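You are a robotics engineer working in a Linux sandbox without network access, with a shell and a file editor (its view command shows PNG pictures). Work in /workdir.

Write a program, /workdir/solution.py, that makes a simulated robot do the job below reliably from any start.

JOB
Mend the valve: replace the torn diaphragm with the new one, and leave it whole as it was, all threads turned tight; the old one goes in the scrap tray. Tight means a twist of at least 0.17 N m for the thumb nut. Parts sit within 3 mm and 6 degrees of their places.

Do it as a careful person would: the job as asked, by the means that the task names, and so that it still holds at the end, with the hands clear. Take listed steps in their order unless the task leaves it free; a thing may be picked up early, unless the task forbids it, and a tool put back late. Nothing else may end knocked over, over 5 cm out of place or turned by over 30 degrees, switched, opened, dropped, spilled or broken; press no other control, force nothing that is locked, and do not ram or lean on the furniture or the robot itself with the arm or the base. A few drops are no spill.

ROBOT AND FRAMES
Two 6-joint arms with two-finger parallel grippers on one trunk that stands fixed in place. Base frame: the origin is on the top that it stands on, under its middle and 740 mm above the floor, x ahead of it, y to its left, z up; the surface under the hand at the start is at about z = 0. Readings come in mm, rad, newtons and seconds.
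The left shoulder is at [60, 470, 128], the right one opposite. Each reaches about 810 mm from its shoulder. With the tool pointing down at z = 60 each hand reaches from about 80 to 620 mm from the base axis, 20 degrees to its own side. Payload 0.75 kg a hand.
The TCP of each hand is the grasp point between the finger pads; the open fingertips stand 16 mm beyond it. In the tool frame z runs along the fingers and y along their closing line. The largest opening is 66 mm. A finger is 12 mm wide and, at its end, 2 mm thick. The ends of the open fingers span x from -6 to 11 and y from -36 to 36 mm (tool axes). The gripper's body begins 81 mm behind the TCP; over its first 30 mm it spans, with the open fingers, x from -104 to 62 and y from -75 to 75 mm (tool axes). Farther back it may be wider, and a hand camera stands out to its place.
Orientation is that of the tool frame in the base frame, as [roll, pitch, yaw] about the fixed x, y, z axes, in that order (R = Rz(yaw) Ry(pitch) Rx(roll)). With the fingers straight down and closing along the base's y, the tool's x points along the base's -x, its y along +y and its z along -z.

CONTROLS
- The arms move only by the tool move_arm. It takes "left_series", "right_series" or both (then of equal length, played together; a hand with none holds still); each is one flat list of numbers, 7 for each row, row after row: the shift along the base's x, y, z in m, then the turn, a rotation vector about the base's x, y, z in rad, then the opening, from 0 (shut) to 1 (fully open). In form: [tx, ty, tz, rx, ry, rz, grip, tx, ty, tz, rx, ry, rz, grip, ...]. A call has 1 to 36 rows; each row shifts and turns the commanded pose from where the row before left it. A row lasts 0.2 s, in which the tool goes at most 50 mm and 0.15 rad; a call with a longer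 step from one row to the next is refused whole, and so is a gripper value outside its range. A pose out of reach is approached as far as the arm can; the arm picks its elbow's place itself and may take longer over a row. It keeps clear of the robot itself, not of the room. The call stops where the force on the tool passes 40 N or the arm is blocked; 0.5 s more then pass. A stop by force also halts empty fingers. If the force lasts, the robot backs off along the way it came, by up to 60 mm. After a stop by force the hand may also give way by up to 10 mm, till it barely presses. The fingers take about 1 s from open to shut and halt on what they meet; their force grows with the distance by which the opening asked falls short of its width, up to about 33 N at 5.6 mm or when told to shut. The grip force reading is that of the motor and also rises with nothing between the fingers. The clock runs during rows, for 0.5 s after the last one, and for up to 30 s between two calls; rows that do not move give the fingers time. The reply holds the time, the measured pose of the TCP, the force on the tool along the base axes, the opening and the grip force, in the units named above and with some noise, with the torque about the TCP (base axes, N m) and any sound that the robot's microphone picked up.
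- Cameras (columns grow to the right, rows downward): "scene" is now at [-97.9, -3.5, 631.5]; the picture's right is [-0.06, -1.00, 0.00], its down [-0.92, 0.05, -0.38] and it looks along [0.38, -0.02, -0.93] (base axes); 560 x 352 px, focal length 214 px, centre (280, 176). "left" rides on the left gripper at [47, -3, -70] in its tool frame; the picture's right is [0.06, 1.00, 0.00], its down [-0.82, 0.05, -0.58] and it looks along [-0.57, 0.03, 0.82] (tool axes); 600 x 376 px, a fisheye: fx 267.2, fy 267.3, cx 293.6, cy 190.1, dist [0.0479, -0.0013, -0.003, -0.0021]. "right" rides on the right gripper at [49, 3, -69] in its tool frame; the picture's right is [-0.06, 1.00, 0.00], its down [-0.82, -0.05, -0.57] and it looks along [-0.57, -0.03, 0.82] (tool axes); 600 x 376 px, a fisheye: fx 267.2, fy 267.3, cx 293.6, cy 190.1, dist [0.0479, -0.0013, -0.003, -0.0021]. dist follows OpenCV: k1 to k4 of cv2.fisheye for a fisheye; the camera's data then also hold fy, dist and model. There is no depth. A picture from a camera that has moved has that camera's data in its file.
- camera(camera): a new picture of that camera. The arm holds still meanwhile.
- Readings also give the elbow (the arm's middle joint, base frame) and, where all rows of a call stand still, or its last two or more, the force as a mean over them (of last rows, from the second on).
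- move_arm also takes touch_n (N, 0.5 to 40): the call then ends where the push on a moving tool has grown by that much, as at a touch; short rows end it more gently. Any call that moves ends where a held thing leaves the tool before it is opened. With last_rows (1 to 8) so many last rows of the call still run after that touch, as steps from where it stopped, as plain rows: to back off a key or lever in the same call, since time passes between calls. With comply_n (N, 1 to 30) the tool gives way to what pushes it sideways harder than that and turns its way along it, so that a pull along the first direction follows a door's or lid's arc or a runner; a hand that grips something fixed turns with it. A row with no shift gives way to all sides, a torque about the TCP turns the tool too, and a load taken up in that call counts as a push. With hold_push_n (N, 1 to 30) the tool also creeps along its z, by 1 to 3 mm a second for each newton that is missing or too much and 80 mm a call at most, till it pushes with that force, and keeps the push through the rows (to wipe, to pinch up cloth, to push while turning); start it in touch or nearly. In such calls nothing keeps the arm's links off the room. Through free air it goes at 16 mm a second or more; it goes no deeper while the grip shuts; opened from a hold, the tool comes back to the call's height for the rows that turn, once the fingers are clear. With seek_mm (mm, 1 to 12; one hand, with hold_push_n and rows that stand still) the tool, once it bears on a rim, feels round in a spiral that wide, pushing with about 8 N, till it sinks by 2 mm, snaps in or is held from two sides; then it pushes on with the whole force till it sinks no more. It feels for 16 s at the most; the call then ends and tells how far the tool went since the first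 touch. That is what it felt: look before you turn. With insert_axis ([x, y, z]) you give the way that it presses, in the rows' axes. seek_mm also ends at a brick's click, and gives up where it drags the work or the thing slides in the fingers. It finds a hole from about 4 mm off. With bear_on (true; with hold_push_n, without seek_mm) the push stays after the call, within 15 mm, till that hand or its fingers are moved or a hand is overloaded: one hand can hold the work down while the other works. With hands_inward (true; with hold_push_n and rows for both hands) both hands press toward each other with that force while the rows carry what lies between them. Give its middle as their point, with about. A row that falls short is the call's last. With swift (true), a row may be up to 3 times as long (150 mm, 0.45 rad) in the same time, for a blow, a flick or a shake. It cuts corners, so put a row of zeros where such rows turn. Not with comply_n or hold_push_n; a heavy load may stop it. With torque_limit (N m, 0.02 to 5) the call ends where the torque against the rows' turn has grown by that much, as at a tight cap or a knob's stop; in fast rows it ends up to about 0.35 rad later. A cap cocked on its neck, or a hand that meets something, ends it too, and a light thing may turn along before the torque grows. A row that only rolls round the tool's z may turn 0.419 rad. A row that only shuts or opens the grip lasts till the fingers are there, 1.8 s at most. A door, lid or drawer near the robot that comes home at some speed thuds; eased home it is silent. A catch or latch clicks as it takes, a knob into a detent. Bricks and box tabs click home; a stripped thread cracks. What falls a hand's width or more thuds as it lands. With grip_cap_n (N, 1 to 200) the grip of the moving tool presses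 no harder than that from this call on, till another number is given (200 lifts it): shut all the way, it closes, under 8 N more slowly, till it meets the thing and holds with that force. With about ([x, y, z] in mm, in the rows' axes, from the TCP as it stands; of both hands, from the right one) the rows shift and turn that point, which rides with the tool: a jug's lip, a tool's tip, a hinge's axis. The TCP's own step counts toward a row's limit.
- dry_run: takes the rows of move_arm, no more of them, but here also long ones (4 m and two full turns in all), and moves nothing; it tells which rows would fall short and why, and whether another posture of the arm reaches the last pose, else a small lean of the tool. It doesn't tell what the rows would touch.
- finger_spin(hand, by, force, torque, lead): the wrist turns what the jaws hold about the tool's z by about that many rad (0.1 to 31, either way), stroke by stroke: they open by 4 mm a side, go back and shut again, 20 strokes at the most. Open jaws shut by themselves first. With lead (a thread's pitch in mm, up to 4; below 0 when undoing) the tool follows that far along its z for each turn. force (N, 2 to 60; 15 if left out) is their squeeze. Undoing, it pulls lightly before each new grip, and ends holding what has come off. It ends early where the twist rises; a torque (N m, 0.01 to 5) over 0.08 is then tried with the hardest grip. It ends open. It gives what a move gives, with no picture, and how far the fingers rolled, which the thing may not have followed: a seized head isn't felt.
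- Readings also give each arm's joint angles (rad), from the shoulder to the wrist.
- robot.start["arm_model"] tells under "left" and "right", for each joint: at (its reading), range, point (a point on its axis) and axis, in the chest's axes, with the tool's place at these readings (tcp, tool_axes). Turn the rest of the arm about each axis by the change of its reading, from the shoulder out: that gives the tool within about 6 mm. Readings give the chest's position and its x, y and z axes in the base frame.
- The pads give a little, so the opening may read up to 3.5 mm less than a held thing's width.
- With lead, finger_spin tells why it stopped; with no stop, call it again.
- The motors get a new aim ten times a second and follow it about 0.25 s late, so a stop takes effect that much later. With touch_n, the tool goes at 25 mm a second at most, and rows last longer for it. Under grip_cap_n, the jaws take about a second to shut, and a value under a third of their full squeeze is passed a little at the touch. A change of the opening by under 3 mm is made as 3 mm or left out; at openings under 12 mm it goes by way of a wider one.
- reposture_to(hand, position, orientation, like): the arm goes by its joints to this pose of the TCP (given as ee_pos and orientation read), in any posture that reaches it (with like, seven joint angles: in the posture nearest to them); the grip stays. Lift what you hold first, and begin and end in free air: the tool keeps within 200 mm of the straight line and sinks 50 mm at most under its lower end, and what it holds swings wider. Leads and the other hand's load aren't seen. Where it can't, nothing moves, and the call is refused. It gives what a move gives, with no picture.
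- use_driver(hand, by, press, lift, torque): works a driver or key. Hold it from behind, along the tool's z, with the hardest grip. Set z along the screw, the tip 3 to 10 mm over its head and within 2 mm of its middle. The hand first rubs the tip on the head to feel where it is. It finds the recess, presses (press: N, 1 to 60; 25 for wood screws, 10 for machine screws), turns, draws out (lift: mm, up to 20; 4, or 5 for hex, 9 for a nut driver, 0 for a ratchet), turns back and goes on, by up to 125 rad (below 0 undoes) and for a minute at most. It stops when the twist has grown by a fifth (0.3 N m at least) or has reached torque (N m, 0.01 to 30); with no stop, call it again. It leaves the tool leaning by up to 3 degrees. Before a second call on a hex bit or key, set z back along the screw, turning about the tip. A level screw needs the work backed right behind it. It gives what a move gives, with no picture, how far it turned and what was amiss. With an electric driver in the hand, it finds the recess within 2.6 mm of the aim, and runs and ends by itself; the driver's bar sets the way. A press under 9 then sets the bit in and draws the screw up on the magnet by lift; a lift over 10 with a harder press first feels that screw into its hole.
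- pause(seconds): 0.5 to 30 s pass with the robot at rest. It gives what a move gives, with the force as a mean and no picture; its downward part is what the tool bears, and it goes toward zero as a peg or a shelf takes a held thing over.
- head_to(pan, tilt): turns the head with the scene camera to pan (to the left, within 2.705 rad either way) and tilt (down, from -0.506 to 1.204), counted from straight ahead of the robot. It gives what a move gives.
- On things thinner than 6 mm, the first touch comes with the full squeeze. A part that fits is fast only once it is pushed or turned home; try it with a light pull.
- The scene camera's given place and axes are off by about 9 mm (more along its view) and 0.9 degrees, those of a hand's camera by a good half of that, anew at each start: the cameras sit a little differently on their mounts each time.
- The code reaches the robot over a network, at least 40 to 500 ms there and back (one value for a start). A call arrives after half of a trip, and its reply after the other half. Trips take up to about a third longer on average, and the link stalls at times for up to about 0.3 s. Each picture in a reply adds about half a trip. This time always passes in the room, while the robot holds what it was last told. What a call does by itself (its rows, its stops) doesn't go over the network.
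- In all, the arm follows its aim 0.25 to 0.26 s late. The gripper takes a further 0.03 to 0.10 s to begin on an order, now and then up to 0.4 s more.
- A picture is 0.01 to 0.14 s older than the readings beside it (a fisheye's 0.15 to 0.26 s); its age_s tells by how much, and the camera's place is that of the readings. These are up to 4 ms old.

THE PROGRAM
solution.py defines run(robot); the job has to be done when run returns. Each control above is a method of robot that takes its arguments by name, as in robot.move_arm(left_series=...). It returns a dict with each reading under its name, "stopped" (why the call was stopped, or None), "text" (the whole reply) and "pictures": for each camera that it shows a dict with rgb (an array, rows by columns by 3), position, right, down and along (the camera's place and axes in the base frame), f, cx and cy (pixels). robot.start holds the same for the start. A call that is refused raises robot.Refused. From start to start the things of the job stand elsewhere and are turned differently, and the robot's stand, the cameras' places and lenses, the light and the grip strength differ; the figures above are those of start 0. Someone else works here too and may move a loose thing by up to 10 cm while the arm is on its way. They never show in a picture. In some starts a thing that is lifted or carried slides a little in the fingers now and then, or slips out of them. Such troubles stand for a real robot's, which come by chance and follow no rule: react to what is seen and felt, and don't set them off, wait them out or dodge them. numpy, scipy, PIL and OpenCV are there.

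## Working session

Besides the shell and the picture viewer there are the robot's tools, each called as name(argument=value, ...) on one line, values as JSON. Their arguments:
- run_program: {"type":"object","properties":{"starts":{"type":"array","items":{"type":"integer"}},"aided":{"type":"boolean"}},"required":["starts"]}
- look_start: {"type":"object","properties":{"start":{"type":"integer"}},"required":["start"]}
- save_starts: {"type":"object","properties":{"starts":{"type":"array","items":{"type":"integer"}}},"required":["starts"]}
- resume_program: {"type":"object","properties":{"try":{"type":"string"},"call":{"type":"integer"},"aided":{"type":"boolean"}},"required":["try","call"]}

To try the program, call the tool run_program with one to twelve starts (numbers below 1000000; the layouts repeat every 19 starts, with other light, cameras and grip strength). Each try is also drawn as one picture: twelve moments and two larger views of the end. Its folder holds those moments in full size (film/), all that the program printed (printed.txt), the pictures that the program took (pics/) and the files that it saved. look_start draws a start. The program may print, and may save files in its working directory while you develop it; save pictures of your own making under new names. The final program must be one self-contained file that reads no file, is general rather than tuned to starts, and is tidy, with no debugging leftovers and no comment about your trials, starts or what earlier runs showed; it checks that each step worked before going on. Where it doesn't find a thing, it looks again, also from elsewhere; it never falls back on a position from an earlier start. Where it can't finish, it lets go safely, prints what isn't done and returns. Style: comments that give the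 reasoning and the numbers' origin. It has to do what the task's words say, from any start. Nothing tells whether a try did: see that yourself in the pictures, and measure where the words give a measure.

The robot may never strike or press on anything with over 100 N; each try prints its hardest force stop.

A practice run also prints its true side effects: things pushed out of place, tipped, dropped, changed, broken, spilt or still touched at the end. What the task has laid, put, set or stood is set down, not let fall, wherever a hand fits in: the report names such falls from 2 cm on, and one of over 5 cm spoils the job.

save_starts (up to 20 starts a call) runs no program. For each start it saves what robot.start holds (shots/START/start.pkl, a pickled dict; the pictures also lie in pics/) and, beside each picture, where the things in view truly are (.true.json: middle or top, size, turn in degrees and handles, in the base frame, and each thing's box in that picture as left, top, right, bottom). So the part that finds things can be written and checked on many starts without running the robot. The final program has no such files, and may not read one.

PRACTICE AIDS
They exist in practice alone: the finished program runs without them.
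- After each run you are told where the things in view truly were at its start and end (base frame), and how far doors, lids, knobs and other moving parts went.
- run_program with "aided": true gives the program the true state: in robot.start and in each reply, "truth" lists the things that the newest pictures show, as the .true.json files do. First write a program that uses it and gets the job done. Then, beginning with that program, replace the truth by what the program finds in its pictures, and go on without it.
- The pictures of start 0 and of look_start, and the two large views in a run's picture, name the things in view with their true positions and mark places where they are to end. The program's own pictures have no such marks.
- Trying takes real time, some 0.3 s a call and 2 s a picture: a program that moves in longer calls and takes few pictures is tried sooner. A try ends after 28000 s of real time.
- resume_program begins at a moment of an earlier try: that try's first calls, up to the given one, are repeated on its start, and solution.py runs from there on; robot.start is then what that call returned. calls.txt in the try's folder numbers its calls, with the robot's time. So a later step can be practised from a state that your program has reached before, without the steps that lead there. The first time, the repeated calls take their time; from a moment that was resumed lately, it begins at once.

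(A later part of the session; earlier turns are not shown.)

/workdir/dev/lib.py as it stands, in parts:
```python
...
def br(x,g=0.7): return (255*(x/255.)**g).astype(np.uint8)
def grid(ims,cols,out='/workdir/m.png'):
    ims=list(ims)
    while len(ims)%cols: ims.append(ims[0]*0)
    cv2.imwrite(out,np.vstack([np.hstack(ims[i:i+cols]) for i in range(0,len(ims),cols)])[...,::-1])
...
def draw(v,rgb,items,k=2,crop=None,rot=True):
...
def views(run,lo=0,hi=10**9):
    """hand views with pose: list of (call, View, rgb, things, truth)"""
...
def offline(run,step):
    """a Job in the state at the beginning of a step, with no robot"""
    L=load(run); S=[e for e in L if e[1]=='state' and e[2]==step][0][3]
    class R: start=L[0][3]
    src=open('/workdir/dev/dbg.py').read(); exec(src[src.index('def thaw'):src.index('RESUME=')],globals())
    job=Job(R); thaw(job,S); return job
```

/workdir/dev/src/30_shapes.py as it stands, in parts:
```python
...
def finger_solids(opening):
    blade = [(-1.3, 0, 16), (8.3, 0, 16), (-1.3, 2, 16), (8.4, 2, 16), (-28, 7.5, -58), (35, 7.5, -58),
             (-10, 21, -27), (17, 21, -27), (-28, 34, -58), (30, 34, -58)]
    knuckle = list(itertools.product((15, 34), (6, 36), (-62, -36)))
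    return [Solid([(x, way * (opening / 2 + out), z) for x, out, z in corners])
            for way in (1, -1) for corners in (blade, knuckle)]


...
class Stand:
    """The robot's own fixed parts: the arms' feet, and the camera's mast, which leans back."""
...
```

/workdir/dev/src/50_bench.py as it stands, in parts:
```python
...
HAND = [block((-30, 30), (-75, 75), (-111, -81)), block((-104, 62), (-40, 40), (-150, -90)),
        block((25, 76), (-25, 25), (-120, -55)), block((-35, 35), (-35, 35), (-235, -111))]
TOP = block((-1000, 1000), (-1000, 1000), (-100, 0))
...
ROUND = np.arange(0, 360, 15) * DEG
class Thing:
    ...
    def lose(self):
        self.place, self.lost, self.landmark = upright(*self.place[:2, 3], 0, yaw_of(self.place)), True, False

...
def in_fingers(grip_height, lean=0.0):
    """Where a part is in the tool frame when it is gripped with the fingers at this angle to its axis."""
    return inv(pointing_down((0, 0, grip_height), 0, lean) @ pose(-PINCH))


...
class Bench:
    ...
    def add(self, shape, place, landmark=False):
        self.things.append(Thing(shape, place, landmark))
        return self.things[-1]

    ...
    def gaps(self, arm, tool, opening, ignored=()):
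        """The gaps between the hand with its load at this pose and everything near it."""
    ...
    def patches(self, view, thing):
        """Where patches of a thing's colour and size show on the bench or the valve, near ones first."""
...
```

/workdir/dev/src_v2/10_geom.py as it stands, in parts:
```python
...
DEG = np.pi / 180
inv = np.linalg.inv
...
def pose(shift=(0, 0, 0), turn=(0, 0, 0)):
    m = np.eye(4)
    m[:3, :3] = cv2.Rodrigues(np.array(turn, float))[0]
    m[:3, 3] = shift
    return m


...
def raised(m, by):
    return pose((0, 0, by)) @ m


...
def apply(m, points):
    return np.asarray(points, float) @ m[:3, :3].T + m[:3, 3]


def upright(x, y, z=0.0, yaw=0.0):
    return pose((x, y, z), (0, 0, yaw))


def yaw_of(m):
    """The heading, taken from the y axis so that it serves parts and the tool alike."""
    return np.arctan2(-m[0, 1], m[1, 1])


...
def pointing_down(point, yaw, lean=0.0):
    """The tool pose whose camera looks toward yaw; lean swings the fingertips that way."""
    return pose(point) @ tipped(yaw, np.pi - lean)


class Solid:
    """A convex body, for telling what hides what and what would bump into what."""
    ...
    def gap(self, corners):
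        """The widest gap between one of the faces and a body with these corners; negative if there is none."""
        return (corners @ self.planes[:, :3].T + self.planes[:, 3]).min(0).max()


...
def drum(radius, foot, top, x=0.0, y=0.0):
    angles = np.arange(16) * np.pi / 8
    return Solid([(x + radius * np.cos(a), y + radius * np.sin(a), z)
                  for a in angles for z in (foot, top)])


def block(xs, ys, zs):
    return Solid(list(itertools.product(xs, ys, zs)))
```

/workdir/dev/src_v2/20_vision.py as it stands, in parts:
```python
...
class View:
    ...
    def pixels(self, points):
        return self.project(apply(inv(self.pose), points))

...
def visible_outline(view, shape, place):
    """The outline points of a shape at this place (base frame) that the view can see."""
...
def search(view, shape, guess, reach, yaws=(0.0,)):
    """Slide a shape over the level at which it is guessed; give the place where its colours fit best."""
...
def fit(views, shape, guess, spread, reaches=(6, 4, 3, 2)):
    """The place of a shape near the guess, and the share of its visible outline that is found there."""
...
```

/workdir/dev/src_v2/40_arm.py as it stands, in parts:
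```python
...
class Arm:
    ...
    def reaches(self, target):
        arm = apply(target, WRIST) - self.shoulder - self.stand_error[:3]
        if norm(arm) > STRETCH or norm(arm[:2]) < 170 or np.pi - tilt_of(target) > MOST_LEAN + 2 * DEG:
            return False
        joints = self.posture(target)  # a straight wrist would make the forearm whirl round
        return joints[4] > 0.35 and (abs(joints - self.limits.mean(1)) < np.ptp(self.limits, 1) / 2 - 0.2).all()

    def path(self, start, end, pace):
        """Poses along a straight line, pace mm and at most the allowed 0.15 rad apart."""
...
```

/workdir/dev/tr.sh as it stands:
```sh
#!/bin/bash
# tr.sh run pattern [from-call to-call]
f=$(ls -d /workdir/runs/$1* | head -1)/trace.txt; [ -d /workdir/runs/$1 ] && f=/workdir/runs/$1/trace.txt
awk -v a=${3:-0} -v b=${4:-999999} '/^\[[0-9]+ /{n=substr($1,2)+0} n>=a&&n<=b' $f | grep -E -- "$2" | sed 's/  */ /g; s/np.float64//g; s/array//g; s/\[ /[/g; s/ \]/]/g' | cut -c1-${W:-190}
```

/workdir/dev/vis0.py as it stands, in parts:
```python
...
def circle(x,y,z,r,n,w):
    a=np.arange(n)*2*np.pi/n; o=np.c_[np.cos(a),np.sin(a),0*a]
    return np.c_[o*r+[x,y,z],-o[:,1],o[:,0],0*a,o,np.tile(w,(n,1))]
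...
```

run_program(starts=[9,10,11,12,13,14], aided=true)

```text
start 9: the program ran to its end; ended at 2348 s after 1631 calls; force stops 0; side effects: none; picture: runs/024_start9/film.png
truly, at the start (base frame, mm): new diaphragm middle [107.0, -112.0, 12.0], turned -28.0 degrees; valve bonnet middle [160.0, 100.0, 106.0], turned -90.0 degrees; thumb nut middle [118.0, 142.0, 85.0], turned -90.0 degrees; thumb nut middle [202.0, 142.0, 85.0], turned -90.0 degrees; thumb nut middle [118.0, 58.0, 85.0], turned -90.0 degrees; thumb nut middle [202.0, 58.0, 85.0], turned -90.0 degrees; scrap tray top [130.0, -230.0, 4.0], turned -90.0 degrees; leaflet middle [384.0, 229.0, 133.0], turned -81.0 degrees; scrap tray middle [130.0, -230.0, 11.0], turned -90.0 degrees
truly, at the end (base frame, mm): valve bonnet middle [160.0, 99.0, 106.0], turned -90.0 degrees; thumb nut middle [118.0, 142.0, 86.0], turned 132.0 degrees; thumb nut middle [202.0, 142.0, 86.0], turned -93.0 degrees; thumb nut middle [118.0, 58.0, 86.0], turned 76.0 degrees; thumb nut middle [202.0, 58.0, 86.0], turned -134.0 degrees; torn diaphragm middle [128.0, -236.0, 16.0], turned 121.0 degrees; scrap tray top [131.0, -230.0, 4.0], turned -90.0 degrees; leaflet middle [384.0, 229.0, 133.0], turned -81.0 degrees; scrap tray middle [131.0, -230.0, 11.0], turned -90.0 degrees
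Trying again: the spring slipped out of the fingers.
Trying again: the bonnet slipped out of the fingers.
Trying again: the thumb nut slipped out of the fingers.
Trying again: the thumb nut slipped out of the fingers.
Trying again: the thumb nut slipped out of the fingers.
Trying again: the thumb nut slipped out of the fingers.
ALL DONE

start 10: the program ran to its end; ended at 380 s after 205 calls; force stops 6, the hardest at 57 N; side effects: none; picture: runs/024_start10/film.png
truly, at the start (base frame, mm): new diaphragm middle [119.0, -46.0, 12.0], turned 129.0 degrees; valve bonnet middle [210.0, 150.0, 106.0], turned -90.0 degrees; thumb nut middle [168.0, 192.0, 85.0], turned -90.0 degrees; thumb nut middle [252.0, 192.0, 85.0], turned -90.0 degrees; thumb nut middle [168.0, 108.0, 85.0], turned -90.0 degrees; thumb nut middle [252.0, 108.0, 85.0], turned -90.0 degrees; scrap tray top [180.0, -180.0, 4.0], turned -90.0 degrees; leaflet middle [430.0, 74.0, 133.0], turned -100.0 degrees; scrap tray middle [180.0, -180.0, 11.0], turned -90.0 degrees
truly, at the end (base frame, mm): new diaphragm middle [119.0, -46.0, 12.0], turned 129.0 degrees; valve bonnet middle [210.0, 150.0, 106.0], turned -90.0 degrees; thumb nut middle [168.0, 192.0, 86.0], turned -90.0 degrees; thumb nut middle [112.0, 249.0, 8.0], turned -154.0 degrees; thumb nut middle [168.0, 108.0, 85.0], turned -90.0 degrees; thumb nut middle [252.0, 108.0, 86.0], turned -90.0 degrees; scrap tray top [180.0, -180.0, 4.0], turned -90.0 degrees; scrap tray middle [180.0, -180.0, 11.0], turned -90.0 degrees
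Trying again: the thumb nut slipped out of the fingers.
Trying again: the left arm was stopped: stopped in row 5 (left hand): the force on the tool passed its limit at 57 N (the readings are from after the stop); the commanded pose is now the measured one.
Trying again: the left arm was stopped: stopped in row 5 (left hand): the force on the tool passed its limit at 46 N (the readings are from after the stop); the commanded pose is now the measured one.
Trying again: the left arm was stopped: stopped in row 5 (left hand): the force on the tool passed its limit at 48 N (the readings are from after the stop); the commanded pose is now the measured one.
Trying again: the left arm was stopped: stopped in row 5 (left hand): the force on the tool passed its limit at 44 N (the readings are from after the stop); the commanded pose is now the measured one.
Trying again: the left arm was stopped: stopped in row 5 (left hand): the force on the tool passed its limit at 43 N (the readings are from after the stop); the commanded pose is now the measured one.
FAILED in step 1 Trouble('the left arm was stopped: stopped in row 6 (left hand): the force on the tool passed its limit at 53 N (the readings are from after the stop); the commanded pose is now the measured one')

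start 11: the program ran to its end; ended at 452 s after 257 calls; force stops 0; side effects: none; picture: runs/024_start11/film.png
truly, at the start (base frame, mm): new diaphragm middle [384.0, 24.0, 12.0], turned 97.0 degrees; valve bonnet middle [260.0, 100.0, 106.0], turned -90.0 degrees; thumb nut middle [218.0, 142.0, 85.0], turned -90.0 degrees; thumb nut middle [302.0, 142.0, 85.0], turned -90.0 degrees; thumb nut middle [218.0, 58.0, 85.0], turned -90.0 degrees; thumb nut middle [302.0, 58.0, 85.0], turned -90.0 degrees; scrap tray top [197.0, -118.0, 4.0], turned 83.0 degrees; scrap tray middle [197.0, -118.0, 11.0], turned 83.0 degrees; leaflet middle [556.0, 108.0, 133.0], turned -90.0 degrees
truly, at the end (base frame, mm): new diaphragm middle [384.0, 24.0, 12.0], turned 97.0 degrees; valve bonnet middle [260.0, 100.0, 106.0], turned -90.0 degrees; thumb nut middle [218.0, 142.0, 86.0], turned -90.0 degrees; thumb nut middle [245.0, 148.0, 86.0], turned -161.0 degrees; thumb nut middle [218.0, 58.0, 85.0], turned -90.0 degrees; thumb nut middle [302.0, 58.0, 86.0], turned -90.0 degrees; scrap tray top [197.0, -118.0, 4.0], turned 83.0 degrees
Trying again: the thumb nut slipped out of the fingers.
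Trying again: the thumb nut is nowhere to be seen.
Trying again: the thumb nut is nowhere to be seen.
Trying again: the thumb nut is nowhere to be seen.
Trying again: the thumb nut is nowhere to be seen.
Trying again: the thumb nut is nowhere to be seen.
FAILED in step 1 Trouble('the thumb nut is nowhere to be seen')

start 12: the program ran to its end; ended at 1016 s after 665 calls; force stops 0; side effects: none; picture: runs/024_start12/film.png
truly, at the start (base frame, mm): new diaphragm middle [169.0, -35.0, 12.0], turned -150.0 degrees; valve bonnet middle [210.0, 150.0, 106.0], turned -90.0 degrees; thumb nut middle [168.0, 192.0, 85.0], turned -90.0 degrees; thumb nut middle [252.0, 192.0, 85.0], turned -90.0 degrees; thumb nut middle [168.0, 108.0, 85.0], turned -90.0 degrees; thumb nut middle [252.0, 108.0, 85.0], turned -90.0 degrees; scrap tray top [180.0, -180.0, 4.0], turned -90.0 degrees; leaflet middle [465.0, 149.0, 133.0], turned -89.0 degrees; scrap tray middle [180.0, -180.0, 11.0], turned -90.0 degrees
truly, at the end (base frame, mm): new diaphragm middle [169.0, -35.0, 12.0], turned -150.0 degrees; valve spring middle [125.0, 370.0, 10.0], turned 38.0 degrees; valve bonnet middle [-59.0, 169.0, 36.0], turned -90.0 degrees; thumb nut middle [39.0, 255.0, 8.0], turned 9.0 degrees; thumb nut middle [97.0, 214.0, 8.0], turned 83.0 degrees; thumb nut middle [100.0, 134.0, 8.0], turned -7.0 degrees; thumb nut middle [98.0, 295.0, 8.0], turned -61.0 degrees; torn diaphragm middle [210.0, 151.0, 76.0], turned -90.0 degrees; scrap tray top [180.0, -180.0, 4.0], turned -90.0 degrees; leaflet middle [465.0, 149.0, 133.0], turned -89.0 degrees
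Trying again: the spring slipped out of the fingers.
Trying again: neither hand can get at the spring.
Trying again: neither hand can get at the spring.
Trying again: neither hand can get at the spring.
Trying again: neither hand can get at the spring.
Trying again: neither hand can get at the spring.
FAILED in step 6 Trouble('neither hand can get at the spring')

start 13: the program ran to its end; ended at 430 s after 268 calls; force stops 0; side effects: none; picture: runs/024_start13/film.png
truly, at the start (base frame, mm): new diaphragm middle [271.0, -164.0, 12.0], turned 29.0 degrees; valve bonnet middle [160.0, 100.0, 106.0], turned -90.0 degrees; thumb nut middle [118.0, 142.0, 85.0], turned -90.0 degrees; thumb nut middle [202.0, 142.0, 85.0], turned -90.0 degrees; thumb nut middle [118.0, 58.0, 85.0], turned -90.0 degrees; thumb nut middle [202.0, 58.0, 85.0], turned -90.0 degrees; scrap tray top [108.0, -133.0, 4.0], turned 15.0 degrees; leaflet middle [383.0, 248.0, 133.0], turned -96.0 degrees; scrap tray middle [108.0, -133.0, 11.0], turned 15.0 degrees
truly, at the end (base frame, mm): new diaphragm middle [271.0, -164.0, 12.0], turned 29.0 degrees; valve bonnet middle [160.0, 100.0, 106.0], turned -90.0 degrees; thumb nut middle [118.0, 142.0, 86.0], turned -90.0 degrees; thumb nut middle [46.0, 179.0, 8.0], turned 69.0 degrees; thumb nut middle [44.0, -58.0, 8.0], turned 108.0 degrees; thumb nut middle [202.0, 58.0, 86.0], turned -90.0 degrees; scrap tray top [109.0, -139.0, 4.0], turned 18.0 degrees; leaflet middle [383.0, 248.0, 133.0], turned -96.0 degrees
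Trying again: the thumb nut slipped out of the fingers.
Trying again: neither hand can get at the thumb nut.
Trying again: neither hand can get at the thumb nut.
Trying again: neither hand can get at the thumb nut.
Trying again: neither hand can get at the thumb nut.
Trying again: neither hand can get at the thumb nut.
FAILED in step 2 Trouble('neither hand can get at the thumb nut')

start 14: the program ran to its end; ended at 2209 s after 1421 calls; force stops 0; side effects: none; picture: runs/024_start14/film.png
truly, at the start (base frame, mm): new diaphragm middle [243.0, -24.0, 12.0], turned -25.0 degrees; valve bonnet middle [160.0, 150.0, 106.0], turned -90.0 degrees; thumb nut middle [118.0, 192.0, 85.0], turned -90.0 degrees; thumb nut middle [202.0, 192.0, 85.0], turned -90.0 degrees; thumb nut middle [118.0, 108.0, 85.0], turned -90.0 degrees; thumb nut middle [202.0, 108.0, 85.0], turned -90.0 degrees; scrap tray top [130.0, -180.0, 4.0], turned -90.0 degrees; leaflet middle [363.0, 319.0, 133.0], turned -100.0 degrees
truly, at the end (base frame, mm): valve bonnet middle [159.0, 150.0, 106.0], turned -90.0 degrees; thumb nut middle [118.0, 192.0, 86.0], turned -8.0 degrees; thumb nut middle [202.0, 192.0, 86.0], turned -31.0 degrees; thumb nut middle [118.0, 108.0, 86.0], turned 54.0 degrees; thumb nut middle [202.0, 108.0, 86.0], turned 4.0 degrees; torn diaphragm middle [131.0, -185.0, 16.0], turned 75.0 degrees; scrap tray top [130.0, -180.0, 4.0], turned -90.0 degrees; leaflet middle [363.0, 319.0, 133.0], turned -100.0 degrees
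Trying again: the thumb nut slipped out of the fingers.
Trying again: the thumb nut slipped out of the fingers.
Trying again: the thumb nut slipped out of the fingers.
Trying again: the bonnet slipped out of the fingers.
ALL DONE
```

```bash
cd /workdir/dev && W=190 ./tr.sh 024_start10 'INDUCED|examine|  is|carrier|measure|TROUBLE|travel|closed|hold' 130 186 | head -40
```

```text
[143 266s] closed thumb nut 22.4 [0.9 -1. -0.3] [0.17 -0.11 0.27 0.22 0.18 0.27]
[149 274s] hold thumb nut [-0.45 0.12 0.01 -0.14 -0.81 -0.] 0.979 [3.33 0.07 23.1] TRUE [252 191 119] yaw -23.0 tilt 0 mine [252.1 191.2 119.7]
[150 274s] travel left [103.57 219.9 43.08] -0.35 heights [135, 135, 43]
[151 281s] INDUCED thumb nut [102.79 223.75 109.38]
[152 283s] TROUBLE the thumb nut slipped out of the fingers
[154 286s] travel left [141.74 260.04 200.] -135.506 heights [200, 200, 200]
[157 293s] travel left [119.67 249.9 94.88] -131.602 heights [203, 203, 95]
[161 299s] travel left [112.1 251.8 94.88] -76.602 heights [96, 96, 95]
[163 302s] travel left [106.2 246.69 74.88] -21.602 heights [94, 94, 75]
[166 307s] examine thumb nut [114.06 243.58 0.] [(([108.91, 240.81, -12.32]), 24, (0.72))]
[166 307s] is [0.41 0.05 0.91] TRUE [112 249 8] yaw -154.0 tilt 180 mine [108.7 245.2 -5.5]
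[166 307s] carrier left 14.0 1946.367
[166 307s] travel left [118.55 242.1 37.14] -20.362 heights [77, 77, 37]
[170 317s] measure thumb nut [4.78 0.94 2.33 0.21 -0.36 -1.88] 0.603 [113.69 241.75 -9.99] TRUE [112 249 8] yaw -154.0 tilt 180 mine [108.7 245.2 -5.5]
[172 321s] reply move_arm {'stopped': 'stopped in row 5 (left hand): the force on the tool passed its limit at 57 N (the readings are from after the stop); the commanded pose is now the meas
[172 321s] TROUBLE the left arm was stopped: stopped in row 5 (left hand): the force on the tool passed its limit at 57 N (the readings are from after the stop); the commanded pose is now th
[174 324s] carrier left 14.0 2522.484
[174 324s] travel left [123.23 242.64 39.48] -22.695 heights [56, 56, 39]
[176 327s] measure thumb nut [-0.53 -0.44 -0.42 0. -0.14 0.08] 0.588 [113.16 241.32 -10.41] TRUE [112 249 8] yaw -154.0 tilt 180 mine [113.5 246. -3.1]
[177 330s] reply move_arm {'stopped': 'stopped in row 5 (left hand): the force on the tool passed its limit at 46 N (the readings are from after the stop); the commanded pose is now the meas
[177 330s] TROUBLE the left arm was stopped: stopped in row 5 (left hand): the force on the tool passed its limit at 46 N (the readings are from after the stop); the commanded pose is now th
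[179 333s] carrier left 14.0 2471.039
[179 333s] travel left [122.64 242.22 39.06] -22.619 heights [57, 57, 39]
[181 335s] measure thumb nut [0.56 -0.5 -0.53 -0.07 -0.16 0.9] 0.588 [113.71 240.82 -10.94] TRUE [112 249 8] yaw -154.0 tilt 180 mine [112.9 245.6 -3.5]
[182 338s] reply move_arm {'stopped': 'stopped in row 5 (left hand): the force on the tool passed its limit at 48 N (the readings are from after the stop); the commanded pose is now the meas
[182 338s] TROUBLE the left arm was stopped: stopped in row 5 (left hand): the force on the tool passed its limit at 48 N (the readings are from after the stop); the commanded pose is now th
[184 342s] carrier left 7.0 7129.463
[184 342s] travel left [124.51 241.2 37.86] -21.556 heights [57, 57, 38]
```

```bash
cd /workdir/dev && for s in 11 12 13; do echo == $s; W=190 ./tr.sh 024_start$s 'INDUCED|examine|  is ' | head -7; done
```

```text
== 11
[130 246s] INDUCED thumb nut [281.01 136.09 115.75]
== 12
[584 875s] INDUCED spring [238.7 340.53 30.29]
[598 895s] examine spring [253.05 283.83 11.] [(([247.43, 305.81, 76.42]), 86, (0.19))]
[598 895s] examine spring [121.95 379.22 0.] []
[612 918s] examine spring [106.85 316.34 13.97] [(([109.21, 315.14, 38.4]), 144, (0.41))]
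[620 932s] examine spring [366.09 281.63 0.] []
[633 952s] examine spring [172.99 290.06 0.] [(([165.73, 288.69, 1.56]), 64, (0.34))]
[641 968s] examine spring [245.22 212.41 64.54] []
== 13
[255 399s] examine thumb nut [30.21 -60.18 0.] [(([36.54, -49.44, -0.47]), 13, (1.0))]
[255 399s] is [-0.04 -0.22 0.97] TRUE [44 -58 8] yaw 108.0 tilt 0 mine [43.4 -56.7 6.8]
```

```bash
cd /workdir/dev && W=190 ./tr.sh 024_start13 'INDUCED|examine|  is|carrier|measure|TROUBLE|travel|closed|hold|reply' 225 262 | head -30; W=190 ./tr.sh 024_start12 'examine|  is|TROUBLE' 641 670 | head -5
```

```text
[229 356s] closed thumb nut 22.3 [0.5 -3.3 0.6] [-0.46 -0.58 -0.44 0.08 -0.04 -0.18]
[235 363s] hold thumb nut [-0.39 -0.01 0.14 0.01 -0.4 0.] 1.0 [3.41 -0. 23.98] TRUE [119 55 120] yaw 157.0 tilt 0 mine [118.5 54.9 120.]
[236 363s] travel left [22.57 122.43 43.96] 43.293 heights [216, 216, 44]
[237 365s] reply move_arm {'stopped': 'stopped in row 4 (left hand): the held thing left the tool; the commanded pose is now the measured one'}
[237 365s] TROUBLE the thumb nut slipped out of the fingers
[239 368s] travel left [153.66 96.32 200.] -137.779 heights [222, 222, 200]
[242 374s] travel left [280.09 469.89 330.] -0.0 heights [330, 330, 330]
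[244 381s] travel right [23.66 -65.51 304.88] 39.143 heights [332, 332, 305]
[247 387s] travel right [30.82 -68.61 174.88] 94.143 heights [311, 311, 175]
[252 394s] travel right [37.47 -64.51 314.88] 149.143 heights [315, 315, 315]
[255 399s] examine thumb nut [30.21 -60.18 0.] [(([36.54, -49.44, -0.47]), 13, (1.0))]
[255 399s] is [-0.04 -0.22 0.97] TRUE [44 -58 8] yaw 108.0 tilt 0 mine [43.4 -56.7 6.8]
[255 399s] TROUBLE neither hand can get at the thumb nut
[257 408s] TROUBLE neither hand can get at the thumb nut
[259 412s] TROUBLE neither hand can get at the thumb nut
[261 415s] TROUBLE neither hand can get at the thumb nut
[641 968s] examine spring [245.22 212.41 64.54] []
[653 990s] examine spring [205.66 162.71 88.] [(([217.03, 132.45, 73.25]), 99, (0.73))]
[653 990s] is [-0.34 0.93 -0.16] TRUE [125 370 10] yaw 38.0 tilt 90 mine [211.7 135.7 71.2]
[653 990s] TROUBLE neither hand can get at the spring
[655 998s] TROUBLE neither hand can get at the spring
```

View /workdir/runs/024_start12/film.png

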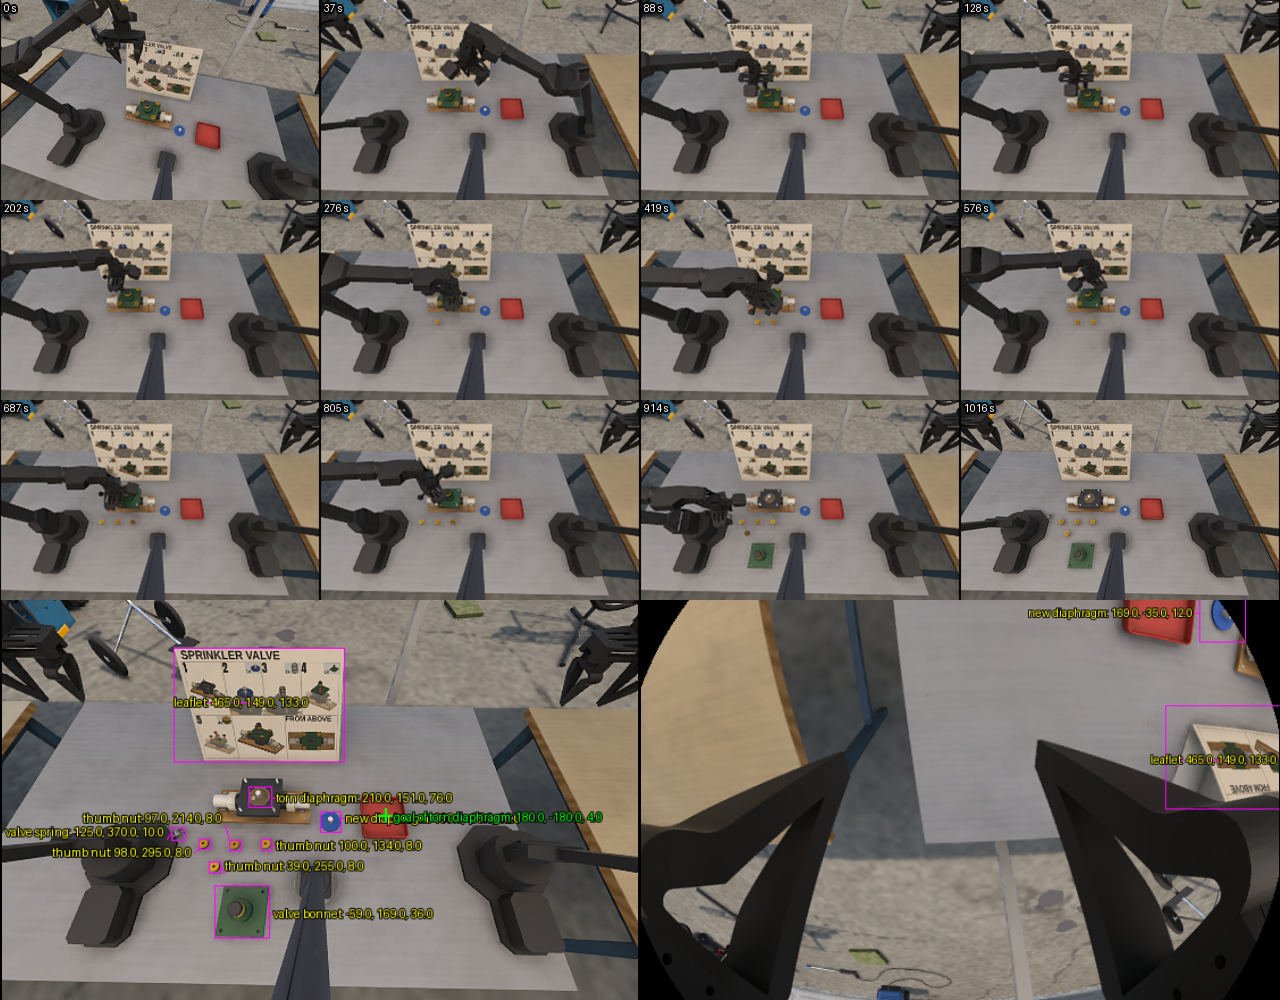

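```bash
cd /workdir/dev && cat > t15.py <<'EOF'
from lib import *
V=views('024_start10',157,166); job=offline('024_start10',1); print(job.offset,[v[0] for v in V])
true=pose((112-job.offset[0],249-job.offset[1],15),(np.pi,0,0)); ims=[]
for n,v,rgb,th,tr in V[-3:]:
    p,s=fit([v],Nut,search(v,Nut,true,8),(2,2,2,.02,.02,.02)); print(n,p[:3,3],s,v.pose[:3,3],len(visible_outline(v,Nut,p)))
    c=v.size-v.pixels(p[:3,3]); ims.append(draw(v,rgb,[(Nut,p)],3,(c[0]-60,c[1]-60,c[0]+60,c[1]+60))[:355,:355])
    job.nuts[0].lose(); print(job.patches(v,job.nuts[0]))
grid(ims,3)
EOF
python3 t15.py
```

```text
[-3.24  4.    0.  ] [157, 161, 163, 166]
161 [115.49 243.99  13.68] 0.6323529411764706 [150.38 284.92 166.  ] 68
[array([113.92, 242.3 ,   0.  ])]
163 [115.95 243.9   13.02] 0.6176470588235294 [102.31 297.62 163.95] 68
[array([116.33, 241.61,   0.  ])]
166 [116.1  244.97  13.63] 0.5735294117647058 [ 61.68 263.61 147.31] 68
[array([119.25, 244.04,   0.  ])]
```

View /workdir/m.png

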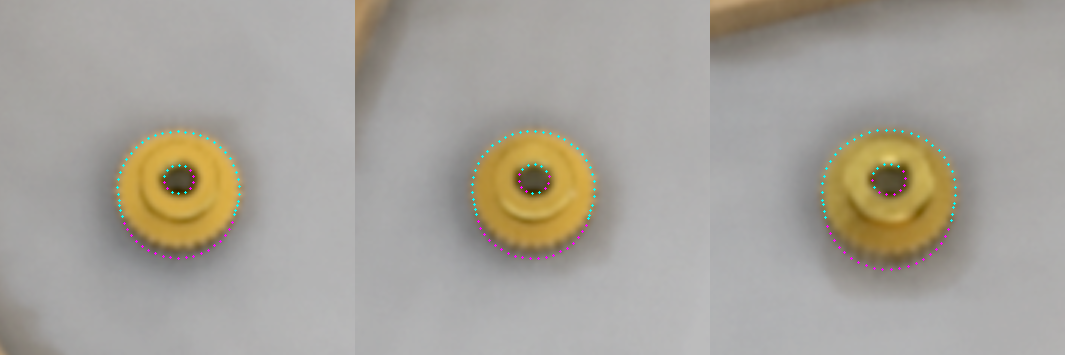

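```bash
cd /workdir/dev && cat >> lib.py <<'EOF'
def why(job,arm,tool,opening,ignored=(),under=12):
    own=[('hand%d'%i,s) for i,s in enumerate(HAND)]+[('fing%d'%i,s) for i,s in enumerate(finger_solids(round(opening)))]; out=[]
    for t in job.things+[None]:
        if t in ignored: continue
        for k,o in enumerate(t.shape.solids if t else [TOP]):
            th=t.place if t else np.eye(4)
            for n,s in own:
                g=max(o.gap(apply(inv(th)@tool,s.corners)),s.gap(apply(inv(tool)@th,o.corners)))
                if g<under: out.append((t.shape.__name__ if t else 'top',k,n,int(g)))
    return out
def at_call(run,step,call):
    job=offline(run,step); V=views(run,0,call)
    for t,(s,p) in zip(job.things,V[-1][3]): t.place=p
    return job,V
EOF
python3 - <<'EOF'
from lib import *
job,V=at_call('024_start13',2,235); arm=job.arms[0]; v=V[-1][1]; a=v.pose@inv(v.mount); b=pointing_down((22.57,122.43,135),43.3*DEG)
print(a[:3,3],yaw_of(a)/DEG)
for t in arm.path(a,b,20): print(t[:3,3],why(job,arm,t,22,[job.nuts[1]]))
n=job.nuts[1]; n.place=upright(37,-51)
for arm in job.arms:
  for lean in (0,14,28,42):
    print(arm.side,lean,[(int(y/DEG),arm.reaches(raised(t,55)),int(job.gaps(arm,t,37,[n]).min())) for y in ROUND[::3] for t in [n.place@upright(0,0,0,y)@inv(in_fingers(10,lean*DEG))]])
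EOF
grep -c INDUCED ../runs/024*/trace.txt
```

```text
[114.    63.08 136.33] 43.29253444622341
[114.    63.08 136.33] []
[ 98.76  72.97 136.11] []
[ 83.53  82.86 135.89] [('Stand', 3, 'hand2', 9)]
[ 68.29  92.76 135.67] [('Stand', 3, 'hand2', 1)]
[ 53.05 102.65 135.44] [('Stand', 3, 'hand1', 11), ('Stand', 3, 'hand2', 7)]
[ 37.81 112.54 135.22] []
[ 22.57 122.43 135.  ] []
left 0 [(0, np.True_, -38), (45, np.True_, -38), (90, np.False_, -28), (135, np.True_, -43), (180, np.True_, -38), (225, np.True_, -37), (270, np.True_, -32), (315, np.True_, -51)]
left 14 [(0, np.True_, -48), (45, np.True_, -35), (90, False, -28), (135, np.True_, -52), (180, np.True_, -21), (225, np.True_, -39), (270, np.True_, -43), (315, np.True_, -60)]
left 28 [(0, np.True_, -49), (45, False, -25), (90, False, -20), (135, False, -27), (180, np.True_, -16), (225, np.True_, -37), (270, np.True_, -57), (315, np.True_, -68)]
left 42 [(0, np.True_, -48), (45, False, -16), (90, False, -9), (135, False, -7), (180, np.True_, -17), (225, np.True_, -31), (270, np.False_, -58), (315, np.True_, -66)]
right 0 [(0, np.True_, -38), (45, np.True_, -38), (90, np.True_, -28), (135, np.True_, -43), (180, np.True_, -38), (225, np.True_, -37), (270, np.False_, -32), (315, np.True_, -51)]
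right 14 [(0, np.True_, -48), (45, np.True_, -35), (90, np.True_, -28), (135, np.True_, -52), (180, np.True_, -21), (225, np.True_, -39), (270, np.False_, -43), (315, np.True_, -60)]
right 28 [(0, np.True_, -49), (45, np.True_, -25), (90, np.True_, -20), (135, np.True_, -27), (180, np.True_, -16), (225, np.True_, -37), (270, np.False_, -57), (315, np.True_, -68)]
right 42 [(0, np.True_, -48), (45, np.True_, -16), (90, np.False_, -9), (135, np.True_, -7), (180, np.True_, -17), (225, np.True_, -31), (270, np.False_, -58), (315, np.True_, -66)]
../runs/024_start10/trace.txt:1
../runs/024_start11/trace.txt:1
../runs/024_start12/trace.txt:1
../runs/024_start13/trace.txt:0
../runs/024_start14/trace.txt:4
../runs/024_start9/trace.txt:5
```

```bash
cd /workdir/dev && cat >> lib.py <<'EOF'
def wire(v,rgb,items,k=1):
    im=cv2.resize(br(rgb,.55),None,fx=k,fy=k,interpolation=cv2.INTER_CUBIC)
    for solids,place in items:
        for s in solids:
            P=apply(place,s.corners)
            for a in v.pixels(P): cv2.circle(im,tuple(int(x) for x in np.clip(a*k,-999,9999)),2,(0,255,255),-1)
    return np.ascontiguousarray(im[::-1,::-1] if v.dist is not None else im)
EOF
python3 - <<'EOF'
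from lib import *
ims=[]
for run,calls in (('024_start13',(247,252,239,235)),('024_start12',(612,607))):
    for n,v,rgb,th,tr in views(run):
        if n in calls: ims.append(wire(v,rgb,[(Stand.solids,np.eye(4))])); print(n,v.pose[:3,3])
print([v[0] for v in views('024_start12',584,615)])
grid(ims,2)
EOF
```

```text
235 [ 72.59  23.36 215.03]
247 [-18.6  -95.1  372.78]
252 [  31.65 -125.54  249.61]
612 [ 60.24 339.78 181.5 ]
[590, 594, 596, 598, 601, 605, 609, 612, 615]
```

View /workdir/m.png

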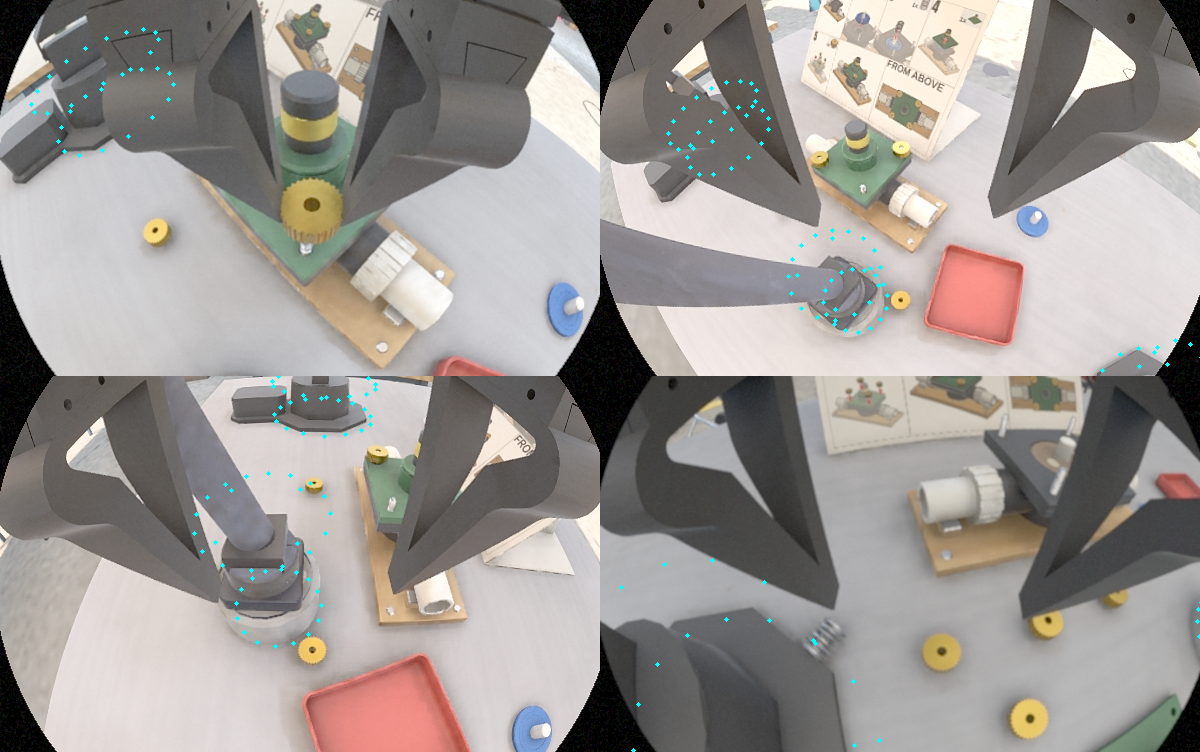

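```bash
cd /workdir/dev && cat > t15.py <<'EOF'
from lib import *
def rod(r,a,b):
    an=np.arange(8)*np.pi/4
    return Solid([np.add(p,(r*np.cos(t),r*np.sin(t),0)) for p in (a,b) for t in an])
S=[drum(48,0,28),block((-33,33),(-33,33),(28,55)),block((-22,22),(-22,22),(55,95)),rod(13,(0,0,95),(-20,0,190)),rod(13,(-20,0,190),(-40,0,285)),drum(108,0,18,60,470),drum(72,0,80,60,470),block((-135,-20),(420,520),(0,75))]
ims=[]
for run,calls,st in (('024_start13',(247,252,255),2),('024_start12',(612,),6)):
    job=offline(run,st); print(job.offset,[a.stand_error[:3] for a in job.arms])
    for n,v,rgb,th,tr in views(run):
        if n in calls:
            im=wire(v,rgb,[(S,pose(-job.offset))],2); ims.append(im[{247:250,252:0,255:150,612:250}[n]:][:500,{255:200,252:200}.get(n,0):][:,:620]); print(n,v.pose[:3,3])
grid(ims,2)
EOF
python3 t15.py
```

```text
[ 7.14 -5.57  0.  ] [array([-4.83,  4.54,  0.43]), array([-12.23,   3.19,  -0.72])]
247 [-18.6  -95.1  372.78]
252 [  31.65 -125.54  249.61]
255 [ 83.32 -94.15 386.67]
[-0.96 -8.83  0.  ] [array([ 4.43, 16.57, -0.02]), array([6.44, 5.96, 2.4 ])]
612 [ 60.24 339.78 181.5 ]
```

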